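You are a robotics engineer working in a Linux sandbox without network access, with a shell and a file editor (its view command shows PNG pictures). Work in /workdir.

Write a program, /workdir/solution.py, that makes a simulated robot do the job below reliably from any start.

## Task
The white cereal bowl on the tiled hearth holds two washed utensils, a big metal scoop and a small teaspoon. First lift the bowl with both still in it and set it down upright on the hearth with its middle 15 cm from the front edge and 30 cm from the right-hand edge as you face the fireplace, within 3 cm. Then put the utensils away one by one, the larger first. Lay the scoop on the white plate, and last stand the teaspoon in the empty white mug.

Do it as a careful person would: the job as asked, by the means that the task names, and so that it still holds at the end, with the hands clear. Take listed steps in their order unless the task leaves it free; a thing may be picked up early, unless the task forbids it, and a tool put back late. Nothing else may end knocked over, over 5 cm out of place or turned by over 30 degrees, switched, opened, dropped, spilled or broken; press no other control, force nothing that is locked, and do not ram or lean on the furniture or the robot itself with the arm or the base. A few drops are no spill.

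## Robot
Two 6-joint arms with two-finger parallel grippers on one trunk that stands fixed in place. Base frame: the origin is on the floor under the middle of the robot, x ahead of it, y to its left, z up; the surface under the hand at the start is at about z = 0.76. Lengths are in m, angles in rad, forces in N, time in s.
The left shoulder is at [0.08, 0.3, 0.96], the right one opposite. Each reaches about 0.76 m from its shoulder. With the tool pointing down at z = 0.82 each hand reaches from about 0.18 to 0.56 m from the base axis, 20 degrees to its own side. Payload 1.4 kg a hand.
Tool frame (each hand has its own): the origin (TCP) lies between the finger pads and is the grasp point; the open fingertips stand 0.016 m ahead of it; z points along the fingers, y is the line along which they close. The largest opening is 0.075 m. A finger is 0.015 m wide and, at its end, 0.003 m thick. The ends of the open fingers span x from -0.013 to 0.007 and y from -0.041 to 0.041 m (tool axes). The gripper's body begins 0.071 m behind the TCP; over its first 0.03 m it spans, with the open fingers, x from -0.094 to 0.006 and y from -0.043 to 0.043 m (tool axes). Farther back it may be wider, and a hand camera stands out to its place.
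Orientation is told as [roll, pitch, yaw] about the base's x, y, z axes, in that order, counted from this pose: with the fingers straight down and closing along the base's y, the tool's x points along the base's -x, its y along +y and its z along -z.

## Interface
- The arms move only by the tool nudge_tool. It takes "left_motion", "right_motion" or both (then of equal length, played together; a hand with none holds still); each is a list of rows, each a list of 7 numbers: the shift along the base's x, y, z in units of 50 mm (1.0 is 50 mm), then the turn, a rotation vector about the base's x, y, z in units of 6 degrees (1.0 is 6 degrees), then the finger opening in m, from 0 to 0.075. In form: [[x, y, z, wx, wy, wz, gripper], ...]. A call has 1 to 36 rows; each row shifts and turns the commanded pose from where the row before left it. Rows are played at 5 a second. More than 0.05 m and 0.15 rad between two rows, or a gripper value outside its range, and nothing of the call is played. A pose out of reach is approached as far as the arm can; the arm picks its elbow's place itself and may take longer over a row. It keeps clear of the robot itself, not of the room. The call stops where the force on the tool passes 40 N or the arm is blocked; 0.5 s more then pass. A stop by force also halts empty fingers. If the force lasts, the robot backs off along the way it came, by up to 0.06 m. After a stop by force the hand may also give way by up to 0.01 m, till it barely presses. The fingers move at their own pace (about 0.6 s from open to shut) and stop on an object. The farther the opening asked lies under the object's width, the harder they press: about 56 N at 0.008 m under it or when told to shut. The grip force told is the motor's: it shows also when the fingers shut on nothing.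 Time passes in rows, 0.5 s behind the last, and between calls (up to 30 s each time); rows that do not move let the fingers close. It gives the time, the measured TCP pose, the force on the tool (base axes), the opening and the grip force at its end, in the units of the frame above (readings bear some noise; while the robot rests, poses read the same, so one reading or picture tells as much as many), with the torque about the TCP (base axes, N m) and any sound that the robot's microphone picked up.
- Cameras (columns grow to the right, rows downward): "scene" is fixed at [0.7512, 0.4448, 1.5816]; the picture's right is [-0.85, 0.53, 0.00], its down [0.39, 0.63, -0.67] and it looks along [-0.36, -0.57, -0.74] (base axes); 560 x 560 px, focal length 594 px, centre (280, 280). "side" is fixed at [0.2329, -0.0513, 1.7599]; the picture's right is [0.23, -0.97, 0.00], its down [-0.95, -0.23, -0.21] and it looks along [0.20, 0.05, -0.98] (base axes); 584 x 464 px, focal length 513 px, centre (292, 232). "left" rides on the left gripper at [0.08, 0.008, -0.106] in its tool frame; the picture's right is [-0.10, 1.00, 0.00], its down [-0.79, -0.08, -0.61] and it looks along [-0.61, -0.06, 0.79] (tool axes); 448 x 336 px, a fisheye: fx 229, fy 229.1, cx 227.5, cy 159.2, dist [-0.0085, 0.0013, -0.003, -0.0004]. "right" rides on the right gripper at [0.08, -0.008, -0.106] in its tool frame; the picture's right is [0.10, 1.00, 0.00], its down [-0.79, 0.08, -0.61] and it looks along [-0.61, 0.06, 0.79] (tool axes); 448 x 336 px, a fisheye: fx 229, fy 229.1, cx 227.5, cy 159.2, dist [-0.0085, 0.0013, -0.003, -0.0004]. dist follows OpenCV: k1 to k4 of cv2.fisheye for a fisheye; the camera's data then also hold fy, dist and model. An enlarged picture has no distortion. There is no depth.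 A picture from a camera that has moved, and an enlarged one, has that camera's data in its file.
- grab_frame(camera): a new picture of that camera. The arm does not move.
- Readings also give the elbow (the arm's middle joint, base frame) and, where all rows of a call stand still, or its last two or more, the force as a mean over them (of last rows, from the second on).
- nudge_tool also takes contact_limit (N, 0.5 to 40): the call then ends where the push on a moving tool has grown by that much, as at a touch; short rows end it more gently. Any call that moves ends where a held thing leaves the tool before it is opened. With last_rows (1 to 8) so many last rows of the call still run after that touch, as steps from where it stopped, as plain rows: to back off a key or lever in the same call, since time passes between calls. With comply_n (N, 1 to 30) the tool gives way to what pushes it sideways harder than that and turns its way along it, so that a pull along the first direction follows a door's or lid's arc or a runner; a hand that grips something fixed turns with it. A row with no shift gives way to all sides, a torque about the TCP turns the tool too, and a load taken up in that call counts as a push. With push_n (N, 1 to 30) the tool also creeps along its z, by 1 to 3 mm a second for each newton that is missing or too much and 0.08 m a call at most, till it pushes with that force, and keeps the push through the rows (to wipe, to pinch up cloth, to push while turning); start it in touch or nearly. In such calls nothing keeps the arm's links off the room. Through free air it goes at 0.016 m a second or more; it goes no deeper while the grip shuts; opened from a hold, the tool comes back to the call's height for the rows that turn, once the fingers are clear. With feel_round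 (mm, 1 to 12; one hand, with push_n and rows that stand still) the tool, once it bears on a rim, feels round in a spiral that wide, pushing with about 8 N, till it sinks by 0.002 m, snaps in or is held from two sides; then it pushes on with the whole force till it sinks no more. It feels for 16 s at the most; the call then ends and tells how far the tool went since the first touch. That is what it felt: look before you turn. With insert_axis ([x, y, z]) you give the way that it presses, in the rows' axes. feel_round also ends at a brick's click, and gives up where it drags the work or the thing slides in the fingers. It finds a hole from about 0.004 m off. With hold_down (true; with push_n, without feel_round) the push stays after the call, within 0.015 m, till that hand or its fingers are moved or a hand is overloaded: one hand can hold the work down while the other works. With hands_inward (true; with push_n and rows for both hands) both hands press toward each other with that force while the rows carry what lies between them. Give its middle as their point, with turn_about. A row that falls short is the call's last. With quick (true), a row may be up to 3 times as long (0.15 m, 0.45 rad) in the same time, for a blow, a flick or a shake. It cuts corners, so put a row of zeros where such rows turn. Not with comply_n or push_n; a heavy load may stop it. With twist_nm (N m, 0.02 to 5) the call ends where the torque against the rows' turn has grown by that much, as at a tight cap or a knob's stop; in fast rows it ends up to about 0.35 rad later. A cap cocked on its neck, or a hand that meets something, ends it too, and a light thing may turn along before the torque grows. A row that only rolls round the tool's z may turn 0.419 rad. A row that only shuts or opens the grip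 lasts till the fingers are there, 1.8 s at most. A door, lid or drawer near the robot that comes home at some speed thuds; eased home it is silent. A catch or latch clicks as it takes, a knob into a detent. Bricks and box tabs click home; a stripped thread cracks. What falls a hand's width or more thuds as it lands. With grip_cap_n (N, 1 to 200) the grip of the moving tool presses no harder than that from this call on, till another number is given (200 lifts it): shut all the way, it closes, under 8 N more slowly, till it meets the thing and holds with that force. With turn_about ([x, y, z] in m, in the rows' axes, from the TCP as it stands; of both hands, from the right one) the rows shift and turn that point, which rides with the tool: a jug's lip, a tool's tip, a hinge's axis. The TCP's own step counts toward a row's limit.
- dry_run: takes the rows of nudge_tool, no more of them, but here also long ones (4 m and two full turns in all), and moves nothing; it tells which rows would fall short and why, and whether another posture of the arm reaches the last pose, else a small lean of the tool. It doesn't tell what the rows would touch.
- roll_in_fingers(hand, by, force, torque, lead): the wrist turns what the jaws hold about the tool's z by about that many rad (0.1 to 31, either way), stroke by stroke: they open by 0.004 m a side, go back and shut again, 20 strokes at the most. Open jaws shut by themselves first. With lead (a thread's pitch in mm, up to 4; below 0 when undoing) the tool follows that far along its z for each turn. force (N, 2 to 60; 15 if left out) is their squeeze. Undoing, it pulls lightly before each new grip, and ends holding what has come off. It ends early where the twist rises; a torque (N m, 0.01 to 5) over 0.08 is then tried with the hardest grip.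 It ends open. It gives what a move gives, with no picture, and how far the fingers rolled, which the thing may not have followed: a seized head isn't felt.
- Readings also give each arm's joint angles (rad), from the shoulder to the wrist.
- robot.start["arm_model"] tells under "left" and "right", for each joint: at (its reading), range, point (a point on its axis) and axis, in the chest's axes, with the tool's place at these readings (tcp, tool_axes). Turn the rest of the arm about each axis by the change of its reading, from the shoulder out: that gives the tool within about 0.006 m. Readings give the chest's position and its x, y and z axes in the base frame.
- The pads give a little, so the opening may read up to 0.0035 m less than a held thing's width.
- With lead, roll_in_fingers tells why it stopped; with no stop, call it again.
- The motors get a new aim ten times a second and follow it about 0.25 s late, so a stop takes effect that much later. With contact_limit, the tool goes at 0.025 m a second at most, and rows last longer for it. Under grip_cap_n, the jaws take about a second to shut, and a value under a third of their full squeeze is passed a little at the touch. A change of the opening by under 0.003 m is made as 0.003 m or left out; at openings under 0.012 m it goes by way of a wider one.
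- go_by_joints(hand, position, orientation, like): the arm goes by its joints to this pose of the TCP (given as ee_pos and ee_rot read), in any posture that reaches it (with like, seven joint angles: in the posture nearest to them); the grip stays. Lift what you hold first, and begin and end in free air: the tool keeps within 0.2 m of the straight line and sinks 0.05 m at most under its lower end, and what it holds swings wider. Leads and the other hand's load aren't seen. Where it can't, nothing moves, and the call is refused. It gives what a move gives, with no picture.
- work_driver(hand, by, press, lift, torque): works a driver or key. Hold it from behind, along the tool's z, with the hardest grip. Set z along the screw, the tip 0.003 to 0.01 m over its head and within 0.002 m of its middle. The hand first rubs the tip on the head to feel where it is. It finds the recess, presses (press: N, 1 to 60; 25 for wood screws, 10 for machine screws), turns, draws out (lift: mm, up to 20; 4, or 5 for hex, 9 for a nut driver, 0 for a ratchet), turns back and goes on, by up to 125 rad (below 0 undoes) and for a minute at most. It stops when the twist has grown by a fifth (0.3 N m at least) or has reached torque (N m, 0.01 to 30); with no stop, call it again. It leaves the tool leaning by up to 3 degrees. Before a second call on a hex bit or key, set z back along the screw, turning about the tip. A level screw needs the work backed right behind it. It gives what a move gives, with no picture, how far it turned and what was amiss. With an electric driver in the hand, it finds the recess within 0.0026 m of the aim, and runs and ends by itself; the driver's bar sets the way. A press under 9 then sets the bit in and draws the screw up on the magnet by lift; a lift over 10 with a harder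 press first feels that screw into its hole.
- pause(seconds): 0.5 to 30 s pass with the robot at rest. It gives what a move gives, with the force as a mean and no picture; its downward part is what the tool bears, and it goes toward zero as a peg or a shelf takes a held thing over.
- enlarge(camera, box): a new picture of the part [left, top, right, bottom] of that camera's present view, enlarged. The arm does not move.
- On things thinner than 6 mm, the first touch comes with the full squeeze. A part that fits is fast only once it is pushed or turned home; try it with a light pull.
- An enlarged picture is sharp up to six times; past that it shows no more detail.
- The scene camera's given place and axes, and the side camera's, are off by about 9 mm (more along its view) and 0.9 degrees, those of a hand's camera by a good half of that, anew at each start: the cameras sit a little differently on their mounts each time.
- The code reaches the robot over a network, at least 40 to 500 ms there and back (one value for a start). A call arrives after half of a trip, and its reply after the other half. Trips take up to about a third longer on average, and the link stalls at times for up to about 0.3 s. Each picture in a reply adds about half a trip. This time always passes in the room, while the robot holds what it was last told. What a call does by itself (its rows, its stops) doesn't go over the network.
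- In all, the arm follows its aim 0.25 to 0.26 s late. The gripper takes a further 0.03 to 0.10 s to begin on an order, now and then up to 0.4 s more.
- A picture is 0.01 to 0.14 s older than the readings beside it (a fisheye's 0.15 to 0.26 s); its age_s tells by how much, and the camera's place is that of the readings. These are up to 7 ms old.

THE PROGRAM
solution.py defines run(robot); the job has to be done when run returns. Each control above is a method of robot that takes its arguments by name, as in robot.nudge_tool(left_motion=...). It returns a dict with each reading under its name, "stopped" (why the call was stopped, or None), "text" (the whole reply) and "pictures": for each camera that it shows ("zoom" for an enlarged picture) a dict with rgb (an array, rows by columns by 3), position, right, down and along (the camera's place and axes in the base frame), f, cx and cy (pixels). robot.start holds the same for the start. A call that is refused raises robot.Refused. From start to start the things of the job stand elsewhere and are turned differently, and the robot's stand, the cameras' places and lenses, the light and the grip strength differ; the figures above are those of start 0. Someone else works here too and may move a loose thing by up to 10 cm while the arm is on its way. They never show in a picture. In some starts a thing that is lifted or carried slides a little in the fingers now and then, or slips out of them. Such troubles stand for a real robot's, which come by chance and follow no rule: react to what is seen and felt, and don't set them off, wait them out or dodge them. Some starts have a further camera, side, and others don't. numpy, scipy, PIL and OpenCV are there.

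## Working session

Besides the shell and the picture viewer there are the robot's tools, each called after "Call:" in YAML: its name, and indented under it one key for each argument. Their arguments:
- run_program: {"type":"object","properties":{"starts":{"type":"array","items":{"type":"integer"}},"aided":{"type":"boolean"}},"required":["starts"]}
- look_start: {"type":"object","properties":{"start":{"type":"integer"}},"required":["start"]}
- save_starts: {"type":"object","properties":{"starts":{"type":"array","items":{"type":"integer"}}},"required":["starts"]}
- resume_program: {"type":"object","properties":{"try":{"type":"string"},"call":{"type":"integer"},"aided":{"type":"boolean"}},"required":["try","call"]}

Start 0 reads:
time: 0.0
left_ee_pos: [0.3971, 0.3021, 0.8858]
left_ee_rot: [-0.001, 0.0, 0.0]
left_contact_force: [-0.2, 0.1, -0.2]
left_torque: [0.01, 0.02, 0.0]
left_width: 0.0749
left_gripper_force: 0.1
left_joint angles: [-0.005, 0.466, 0.0, 1.627, 1.049, 1.569, -0.005]
left_elbow: [0.1981, 0.3009, 1.1959]
right_ee_pos: [0.397, -0.3025, 0.8846]
right_ee_rot: [-0.007, 0.0, 0.0]
right_contact_force: [-0.7, -0.7, -0.1]
right_torque: [-0.02, 0.0, -0.03]
right_width: 0.0749
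right_gripper_force: 0.1
right_joint angles: [-0.003, 0.466, 0.0, 1.628, 1.045, 1.578, -0.005]
right_elbow: [0.1988, -0.3009, 1.196]
chest position: [-0.0001, 0.0001, 0.96]
chest axes: [[1.0, 0.0, 0.0], [0.0, 1.0, 0.0], [0.0, 0.0, 1.0]]
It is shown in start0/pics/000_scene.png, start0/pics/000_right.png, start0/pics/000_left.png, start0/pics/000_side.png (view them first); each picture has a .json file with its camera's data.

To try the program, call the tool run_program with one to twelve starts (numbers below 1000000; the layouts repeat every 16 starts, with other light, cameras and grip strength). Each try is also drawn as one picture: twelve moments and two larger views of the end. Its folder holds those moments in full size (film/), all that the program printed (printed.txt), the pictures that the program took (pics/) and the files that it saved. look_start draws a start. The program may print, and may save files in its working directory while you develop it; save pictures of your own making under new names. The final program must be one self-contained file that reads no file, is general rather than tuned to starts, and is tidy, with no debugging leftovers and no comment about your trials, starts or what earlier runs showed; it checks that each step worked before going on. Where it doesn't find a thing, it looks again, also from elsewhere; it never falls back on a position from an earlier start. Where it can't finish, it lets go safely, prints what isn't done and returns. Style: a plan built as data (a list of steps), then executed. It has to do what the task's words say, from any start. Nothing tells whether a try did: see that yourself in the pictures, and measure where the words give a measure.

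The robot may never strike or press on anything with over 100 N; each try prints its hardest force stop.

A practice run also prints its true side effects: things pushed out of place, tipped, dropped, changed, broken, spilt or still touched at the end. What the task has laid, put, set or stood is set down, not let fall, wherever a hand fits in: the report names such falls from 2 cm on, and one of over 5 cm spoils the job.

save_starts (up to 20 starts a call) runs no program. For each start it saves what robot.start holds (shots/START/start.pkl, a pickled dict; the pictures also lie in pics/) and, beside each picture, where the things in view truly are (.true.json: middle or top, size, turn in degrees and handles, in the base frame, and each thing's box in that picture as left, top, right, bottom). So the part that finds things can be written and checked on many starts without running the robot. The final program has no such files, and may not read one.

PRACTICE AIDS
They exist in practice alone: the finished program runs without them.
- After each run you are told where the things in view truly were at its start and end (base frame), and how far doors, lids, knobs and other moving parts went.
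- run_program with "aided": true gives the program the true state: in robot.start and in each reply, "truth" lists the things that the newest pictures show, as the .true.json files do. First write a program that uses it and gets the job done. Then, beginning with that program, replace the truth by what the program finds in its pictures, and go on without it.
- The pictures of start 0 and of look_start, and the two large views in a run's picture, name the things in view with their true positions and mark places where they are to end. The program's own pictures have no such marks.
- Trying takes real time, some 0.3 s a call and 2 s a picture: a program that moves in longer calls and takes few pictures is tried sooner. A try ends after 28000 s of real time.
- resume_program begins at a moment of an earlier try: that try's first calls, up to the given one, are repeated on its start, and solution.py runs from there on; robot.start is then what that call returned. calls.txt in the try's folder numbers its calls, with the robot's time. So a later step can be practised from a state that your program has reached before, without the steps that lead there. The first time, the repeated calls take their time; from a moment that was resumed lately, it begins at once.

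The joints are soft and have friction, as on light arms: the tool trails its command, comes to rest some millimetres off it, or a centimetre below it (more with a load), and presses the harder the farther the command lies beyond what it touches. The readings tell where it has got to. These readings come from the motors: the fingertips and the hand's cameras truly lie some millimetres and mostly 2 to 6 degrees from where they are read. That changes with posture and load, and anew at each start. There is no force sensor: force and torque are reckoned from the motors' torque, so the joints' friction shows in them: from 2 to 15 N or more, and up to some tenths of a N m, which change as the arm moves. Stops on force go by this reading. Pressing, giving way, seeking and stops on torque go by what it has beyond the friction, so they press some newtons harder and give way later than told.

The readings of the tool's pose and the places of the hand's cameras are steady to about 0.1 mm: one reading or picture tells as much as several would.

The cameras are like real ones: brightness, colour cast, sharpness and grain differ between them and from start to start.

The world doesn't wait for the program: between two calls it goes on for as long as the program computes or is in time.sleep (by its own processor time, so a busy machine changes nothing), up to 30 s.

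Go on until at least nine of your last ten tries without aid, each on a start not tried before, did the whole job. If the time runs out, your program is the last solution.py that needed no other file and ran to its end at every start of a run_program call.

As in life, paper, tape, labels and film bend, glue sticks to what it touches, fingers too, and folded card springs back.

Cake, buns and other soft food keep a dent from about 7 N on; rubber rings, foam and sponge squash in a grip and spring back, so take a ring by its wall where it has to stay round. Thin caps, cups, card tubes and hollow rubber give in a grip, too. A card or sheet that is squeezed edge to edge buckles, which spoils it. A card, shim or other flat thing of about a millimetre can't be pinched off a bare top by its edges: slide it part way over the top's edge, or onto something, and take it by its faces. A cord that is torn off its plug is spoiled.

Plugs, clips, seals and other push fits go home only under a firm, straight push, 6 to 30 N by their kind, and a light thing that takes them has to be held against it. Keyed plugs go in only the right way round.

```bash
cd /workdir; ls -laR . | head -50; cat start0/pics/*.json; nproc; python3 -c "import numpy, scipy, cv2, PIL; print(numpy.__version__, scipy.__version__, cv2.__version__, PIL.__version__)"; pip list 2>/dev/null
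```

```text
.:
total 16
drwxr-xr-x  4 agent agent 4096 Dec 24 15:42 .
drwxr-xr-x 22 root  root  4096 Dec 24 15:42 ..
drwxr-xr-x  2 agent agent 4096 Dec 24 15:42 pics
drwxr-xr-x  3 agent agent 4096 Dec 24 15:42 start0

./pics:
total 8
drwxr-xr-x 2 agent agent 4096 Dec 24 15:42 .
drwxr-xr-x 4 agent agent 4096 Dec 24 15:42 ..

./start0:
total 12
drwxr-xr-x 3 agent agent 4096 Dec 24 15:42 .
drwxr-xr-x 4 agent agent 4096 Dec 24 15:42 ..
drwxr-xr-x 2 agent agent 4096 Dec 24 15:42 pics

./start0/pics:
total 1272
drwxr-xr-x 2 agent agent   4096 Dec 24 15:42 .
drwxr-xr-x 3 agent agent   4096 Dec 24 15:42 ..
-rw-r--r-- 1 agent agent    274 Jan  1  1970 000_left.json
-rw-r--r-- 1 agent agent 217659 Jan  1  1970 000_left.png
-rw-r--r-- 1 agent agent    277 Jan  1  1970 000_right.json
-rw-r--r-- 1 agent agent 201517 Jan  1  1970 000_right.png
-rw-r--r-- 1 agent agent    198 Jan  1  1970 000_scene.json
-rw-r--r-- 1 agent agent 415339 Jan  1  1970 000_scene.png
-rw-r--r-- 1 agent agent    198 Jan  1  1970 000_side.json
-rw-r--r-- 1 agent agent 433378 Jan  1  1970 000_side.png
{"position": [0.318, 0.3092, 0.9919], "right": [0.0977, 0.9952, 0.0011], "down": [0.7872, -0.078, 0.6118], "along": [0.6089, -0.0589, -0.7911], "f": 229.0, "cx": 227.5, "cy": 159.2, "fy": 229.1, "dist": [-0.0085, 0.0013, -0.003, -0.0004], "model": "fisheye", "age_s": 0.163}{"position": [0.3174, -0.3098, 0.9907], "right": [-0.0978, 0.9952, -0.0047], "down": [0.7878, 0.0803, 0.6107], "along": [0.6081, 0.0561, -0.7918], "f": 229.0, "cx": 227.5, "cy": 159.2, "fy": 229.1, "dist": [-0.0085, 0.0013, -0.003, -0.0004], "model": "fisheye", "age_s": 0.185}{"position": [0.7512, 0.4448, 1.5816], "right": [-0.8478, 0.5302, 0.0], "down": [0.3923, 0.6273, -0.6727], "along": [-0.3567, -0.5704, -0.7399], "f": 594.0, "cx": 280.0, "cy":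 280.0, "age_s": 0.104}{"position": [0.2329, -0.0513, 1.7599], "right": [0.2317, -0.9728, 0.0], "down": [-0.9513, -0.2266, -0.209], "along": [0.2033, 0.0484, -0.9779], "f": 512.6, "cx": 292.0, "cy": 232.0, "age_s": 0.078}2
2.3.5 1.16.1 4.12.0 12.3.0
```

View /workdir/start0/pics/000_scene.png

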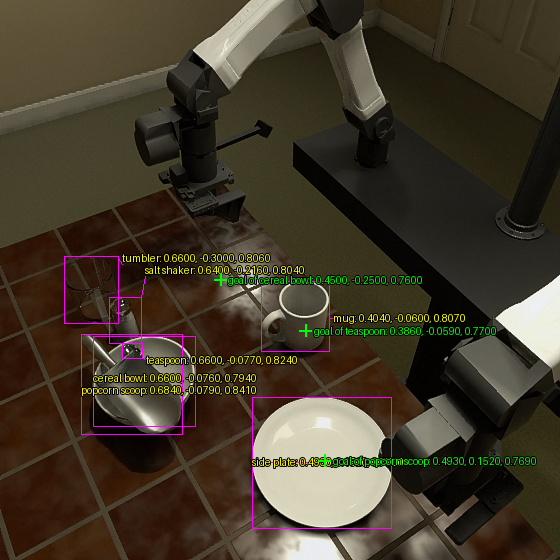

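View /workdir/start0/pics/000_side.png

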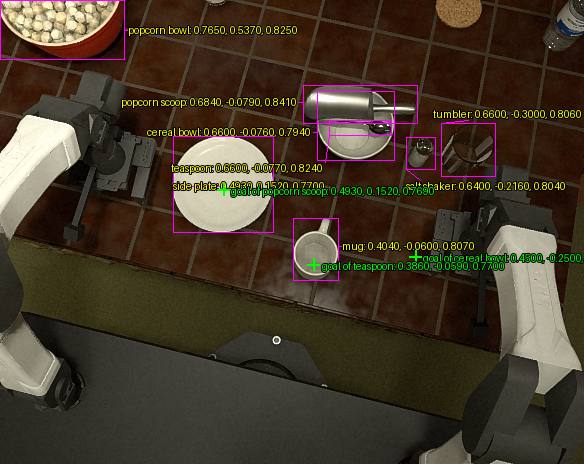

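View /workdir/start0/pics/000_left.png

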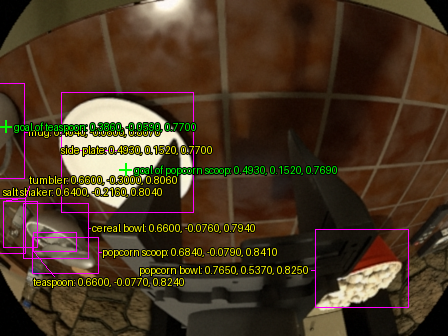

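View /workdir/start0/pics/000_right.png

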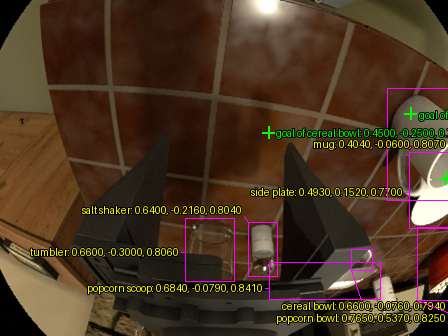

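Call:
save_starts:
  starts: [0,1,2,3,4,5,6,7,8,9,10,11,12,13,14,15]

```text
shots/0: start.pkl, pics/000_scene.true.json, pics/000_right.true.json, pics/000_left.true.json, pics/000_side.true.json
shots/1: start.pkl, pics/000_scene.true.json, pics/000_right.true.json, pics/000_left.true.json, pics/000_side.true.json
shots/2: start.pkl, pics/000_scene.true.json, pics/000_right.true.json, pics/000_left.true.json, pics/000_side.true.json
shots/3: start.pkl, pics/000_scene.true.json, pics/000_right.true.json, pics/000_left.true.json, pics/000_side.true.json
shots/4: start.pkl, pics/000_scene.true.json, pics/000_right.true.json, pics/000_left.true.json, pics/000_side.true.json
shots/5: start.pkl, pics/000_scene.true.json, pics/000_right.true.json, pics/000_left.true.json, pics/000_side.true.json
shots/6: start.pkl, pics/000_scene.true.json, pics/000_right.true.json, pics/000_left.true.json, pics/000_side.true.json
shots/7: start.pkl, pics/000_scene.true.json, pics/000_right.true.json, pics/000_left.true.json, pics/000_side.true.json
shots/8: start.pkl, pics/000_scene.true.json, pics/000_right.true.json, pics/000_left.true.json, pics/000_side.true.json
shots/9: start.pkl, pics/000_scene.true.json, pics/000_right.true.json, pics/000_left.true.json, pics/000_side.true.json
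shots/10: start.pkl, pics/000_scene.true.json, pics/000_right.true.json, pics/000_left.true.json, pics/000_side.true.json
shots/11: start.pkl, pics/000_scene.true.json, pics/000_right.true.json, pics/000_left.true.json, pics/000_side.true.json
shots/12: start.pkl, pics/000_scene.true.json, pics/000_right.true.json, pics/000_left.true.json, pics/000_side.true.json
shots/13: start.pkl, pics/000_scene.true.json, pics/000_right.true.json, pics/000_left.true.json, pics/000_side.true.json
shots/14: start.pkl, pics/000_scene.true.json, pics/000_right.true.json, pics/000_left.true.json, pics/000_side.true.json
shots/15: start.pkl, pics/000_scene.true.json, pics/000_right.true.json, pics/000_left.true.json, pics/000_side.true.json
```

```bash
cd /workdir; ls shots/0 shots/0/pics; cat shots/0/pics/000_scene.true.json; echo; cat shots/0/pics/000_side.true.json; echo; python3 -c "
import pickle
d=pickle.load(open('shots/0/start.pkl','rb'))
for k,v in d.items():
    if k=='pictures':
        for c,p in v.items(): print(c,{a:(b if a!='rgb' else b.shape) for a,b in p.items()})
    else: print(k,':',v)
"
```

```text
shots/0:
pics
start.pkl

shots/0/pics:
000_left.json
000_left.png
000_left.true.json
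000_right.json
000_right.png
000_right.true.json
000_scene.json
000_scene.png
000_scene.true.json
000_side.json
000_side.png
000_side.true.json
{"time_s": 0.0, "things": [{"name": "cereal bowl", "centre": [0.66, -0.076, 0.794], "size": [0.15, 0.148, 0.068], "yaw": -90.0, "tilt": 0, "foot_top_z": [0.76, 0.828], "box": [93, 336, 195, 426]}, {"name": "hearth front strip", "top": [0.445, 0.4, 0.76], "size": [1.76, 0.25], "yaw": -90.0}, {"name": "popcorn scoop", "centre": [0.684, -0.079, 0.841], "size": [0.219, 0.075, 0.041], "yaw": -78.0, "tilt": 21, "foot_top_z": [0.798, 0.885], "handles": [[0.701, -0.143, 0.838]], "box": [81, 334, 182, 434]}, {"name": "side plate", "centre": [0.493, 0.152, 0.77], "size": [0.2, 0.197, 0.02], "yaw": -157.0, "tilt": 0, "foot_top_z": [0.76, 0.78], "box": [252, 397, 391, 528]}, {"name": "teaspoon", "centre": [0.66, -0.077, 0.824], "size": [0.14, 0.029, 0.014], "yaw": -90.0, "tilt": 0, "foot_top_z": [0.817, 0.832], "handles": [[0.66, -0.058, 0.824]], "box": [122, 343, 142, 358]}, {"name": "mug", "centre": [0.404, -0.06, 0.807], "size": [0.116, 0.078, 0.095], "yaw": -5.0, "tilt": 0, "foot_top_z": [0.76, 0.855], "handles": [[0.457, -0.065, 0.815]], "box": [261, 281, 329, 351]}, {"name": "salt shaker", "centre": [0.64, -0.216, 0.804], "size": [0.042, 0.042, 0.088], "yaw": -90.0, "tilt": 0, "foot_top_z": [0.76, 0.848], "box": [109, 297, 141, 343]}, {"name": "tumbler", "centre": [0.66, -0.3, 0.806], "size": [0.08, 0.078, 0.092], "yaw": -90.0, "tilt": 0, "foot_top_z": [0.76, 0.852], "box": [64, 256, 118, 323]}, {"name": "popcorn bowl", "centre": [0.765, 0.537, 0.825], "size": [0.24, 0.24, 0.129], "yaw": -90.0, "tilt": 0, "foot_top_z": [0.76, 0.889]}]}
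{"time_s": 0.0, "things": [{"name": "cereal bowl", "centre": [0.66, -0.076, 0.794], "size": [0.15, 0.148, 0.068], "yaw": -90.0, "tilt": 0, "foot_top_z": [0.76, 0.828], "box": [317, 91, 394, 160]}, {"name": "hearth front strip", "top": [0.445, 0.4, 0.76], "size": [1.76, 0.25], "yaw": -90.0}, {"name": "popcorn scoop", "centre": [0.684, -0.079, 0.841], "size": [0.219, 0.075, 0.041], "yaw": -78.0, "tilt": 21, "foot_top_z": [0.798, 0.885], "handles": [[0.701, -0.143, 0.838]], "box": [303, 85, 417, 123]}, {"name": "side plate", "centre": [0.493, 0.152, 0.77], "size": [0.2, 0.197, 0.02], "yaw": -157.0, "tilt": 0, "foot_top_z": [0.76, 0.78], "box": [173, 136, 273, 232]}, {"name": "teaspoon", "centre": [0.66, -0.077, 0.824], "size": [0.14, 0.029, 0.014], "yaw": -90.0, "tilt": 0, "foot_top_z": [0.817, 0.832], "handles": [[0.66, -0.058, 0.824]], "box": [329, 120, 391, 135]}, {"name": "mug", "centre": [0.404, -0.06, 0.807], "size": [0.116, 0.078, 0.095], "yaw": -5.0, "tilt": 0, "foot_top_z": [0.76, 0.855], "handles": [[0.457, -0.065, 0.815]], "box": [293, 218, 338, 280]}, {"name": "salt shaker", "centre": [0.64, -0.216, 0.804], "size": [0.042, 0.042, 0.088], "yaw": -90.0, "tilt": 0, "foot_top_z": [0.76, 0.848], "box": [406, 137, 435, 169]}, {"name": "tumbler", "centre": [0.66, -0.3, 0.806], "size": [0.08, 0.078, 0.092], "yaw": -90.0, "tilt": 0, "foot_top_z": [0.76, 0.852], "box": [441, 123, 495, 176]}, {"name": "popcorn bowl", "centre": [0.765, 0.537, 0.825], "size": [0.24, 0.24, 0.129], "yaw": -90.0, "tilt": 0, "foot_top_z": [0.76, 0.889], "box": [0, 0, 124, 59]}]}
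stopped : None
text : time: 0.0
left_ee_pos: [0.3971, 0.3021, 0.8858]
left_ee_rot: [-0.001, 0.0, 0.0]
left_contact_force: [-0.2, 0.1, -0.2]
left_torque: [0.01, 0.02, 0.0]
left_width: 0.0749
left_gripper_force: 0.1
left_joint angles: [-0.005, 0.466, 0.0, 1.627, 1.049, 1.569, -0.005]
left_elbow: [0.1981, 0.3009, 1.1959]
right_ee_pos: [0.397, -0.3025, 0.8846]
right_ee_rot: [-0.007, 0.0, 0.0]
right_contact_force: [-0.7, -0.7, -0.1]
right_torque: [-0.02, 0.0, -0.03]
right_width: 0.0749
right_gripper_force: 0.1
right_joint angles: [-0.003, 0.466, 0.0, 1.628, 1.045, 1.578, -0.005]
right_elbow: [0.1988, -0.3009, 1.196]
chest position: [-0.0001, 0.0001, 0.96]
chest axes: [[1.0, 0.0, 0.0], [0.0, 1.0, 0.0], [0.0, 0.0, 1.0]]
time : 0.0
left_ee_pos : [0.3971, 0.3021, 0.8858]
left_ee_rot : [-0.001, 0.0, 0.0]
left_contact_force : [-0.2, 0.1, -0.2]
left_torque : [0.01, 0.02, 0.0]
left_width : 0.0749
left_gripper_force : 0.1
left_joint angles : [-0.005, 0.466, 0.0, 1.627, 1.049, 1.569, -0.005]
left_elbow : [0.1981, 0.3009, 1.1959]
right_ee_pos : [0.397, -0.3025, 0.8846]
right_ee_rot : [-0.007, 0.0, 0.0]
right_contact_force : [-0.7, -0.7, -0.1]
right_torque : [-0.02, 0.0, -0.03]
right_width : 0.0749
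right_gripper_force : 0.1
right_joint angles : [-0.003, 0.466, 0.0, 1.628, 1.045, 1.578, -0.005]
right_elbow : [0.1988, -0.3009, 1.196]
chest position : [-0.0001, 0.0001, 0.96]
chest axes : [[1.0, 0.0, 0.0], [0.0, 1.0, 0.0], [0.0, 0.0, 1.0]]
scene {'position': array([0.7512, 0.4448, 1.5816]), 'right': array([-0.8478,  0.5302,  0.    ]), 'down': array([ 0.3923,  0.6273, -0.6727]), 'along': array([-0.3567, -0.5704, -0.7399]), 'f': 594.0, 'cx': 280.0, 'cy': 280.0, 'age_s': 0.104, 'rgb': (560, 560, 3)}
right {'position': array([ 0.3174, -0.3098,  0.9907]), 'right': array([-0.0978,  0.9952, -0.0047]), 'down': array([0.7878, 0.0803, 0.6107]), 'along': array([ 0.6081,  0.0561, -0.7918]), 'f': 229.0, 'cx': 227.5, 'cy': 159.2, 'fy': 229.1, 'dist': array([-0.0085,  0.0013, -0.003 , -0.0004]), 'model': 'fisheye', 'age_s': 0.185, 'rgb': (336, 448, 3)}
left {'position': array([0.318 , 0.3092, 0.9919]), 'right': array([0.0977, 0.9952, 0.0011]), 'down': array([ 0.7872, -0.078 ,  0.6118]), 'along': array([ 0.6089, -0.0589, -0.7911]), 'f': 229.0, 'cx': 227.5, 'cy': 159.2, 'fy': 229.1, 'dist': array([-0.0085,  0.0013, -0.003 , -0.0004]), 'model': 'fisheye', 'age_s': 0.163, 'rgb': (336, 448, 3)}
side {'position': array([ 0.2329, -0.0513,  1.7599]), 'right': array([ 0.2317, -0.9728,  0.    ]), 'down': array([-0.9513, -0.2266, -0.209 ]), 'along': array([ 0.2033,  0.0484, -0.9779]), 'f': 512.6, 'cx': 292.0, 'cy': 232.0, 'age_s': 0.078, 'rgb': (464, 584, 3)}
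arm_model : {'left': {'at': [-0.00541, 0.4653, 0.0, 1.6263, 1.04947, 1.56992, -0.00541], 'range': [[-2.58309, 3.01942], [-1.53589, 2.05949], [0.0, 0.0], [0.03491, 3.05433], [-1.53589, 1.53589], [0.03491, 3.10669], [-2.05949, 2.05949]], 'point': [[0.06, 0.3, -0.0409], [0.08, 0.3001, 0.0], [0.08, 0.3001, 0.0], [0.1985, 0.3007, 0.2359], [0.4408, 0.3021, 0.1661], [0.4804, 0.3023, 0.0921], [0.4409, 0.3021, 0.0568]], 'axis': [[0.0, 0.0, -1.0], [-0.0055, 1.0, 0.0], [0.0, 0.0, 0.0], [-0.0055, 1.0, 0.0], [-0.0055, 1.0, 0.0], [1.0, 0.0055, 0.0006], [-0.0006, 0.0009, 1.0]], 'slides': [False, False, False, False, False, False, False], 'tcp': [0.397, 0.3019, -0.0743], 'tool_axes': [[-1.0, 0.0, -0.0006], [0.0, 1.0, -0.0009], [0.0006, -0.0009, -1.0]]}, 'right': {'at': [-0.00384, 0.46688, 0.0, 1.62857, 1.04615, 1.57778, -0.00454], 'range': [[-2.58309, 3.01942], [-1.53589, 2.05949], [0.0, 0.0], [0.03491, 3.05433], [-1.53589, 1.53589], [0.03491, 3.10669], [-2.05949, 2.05949]], 'point': [[0.06, -0.3, -0.0409], [0.08, -0.3001, 0.0], [0.08, -0.3001, 0.0], [0.1988, -0.3005, 0.2357], [0.4409, -0.3014, 0.165], [0.4804, -0.3016, 0.091], [0.4409, -0.3017, 0.0557]], 'axis': [[0.0, 0.0, 1.0], [0.0038, 1.0, 0.0], [0.0, 0.0, 0.0], [0.0038, 1.0, 0.0], [0.0038, 1.0, 0.0], [-1.0, 0.0038, -0.0001], [0.0, -0.007, -1.0]], 'slides': [False, False, False, False, False, False, False], 'tcp': [0.3969, -0.3026, -0.0753], 'tool_axes': [[-1.0, -0.0007, 0.0], [-0.0007, 1.0, -0.007], [0.0, -0.007, -1.0]]}}
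```

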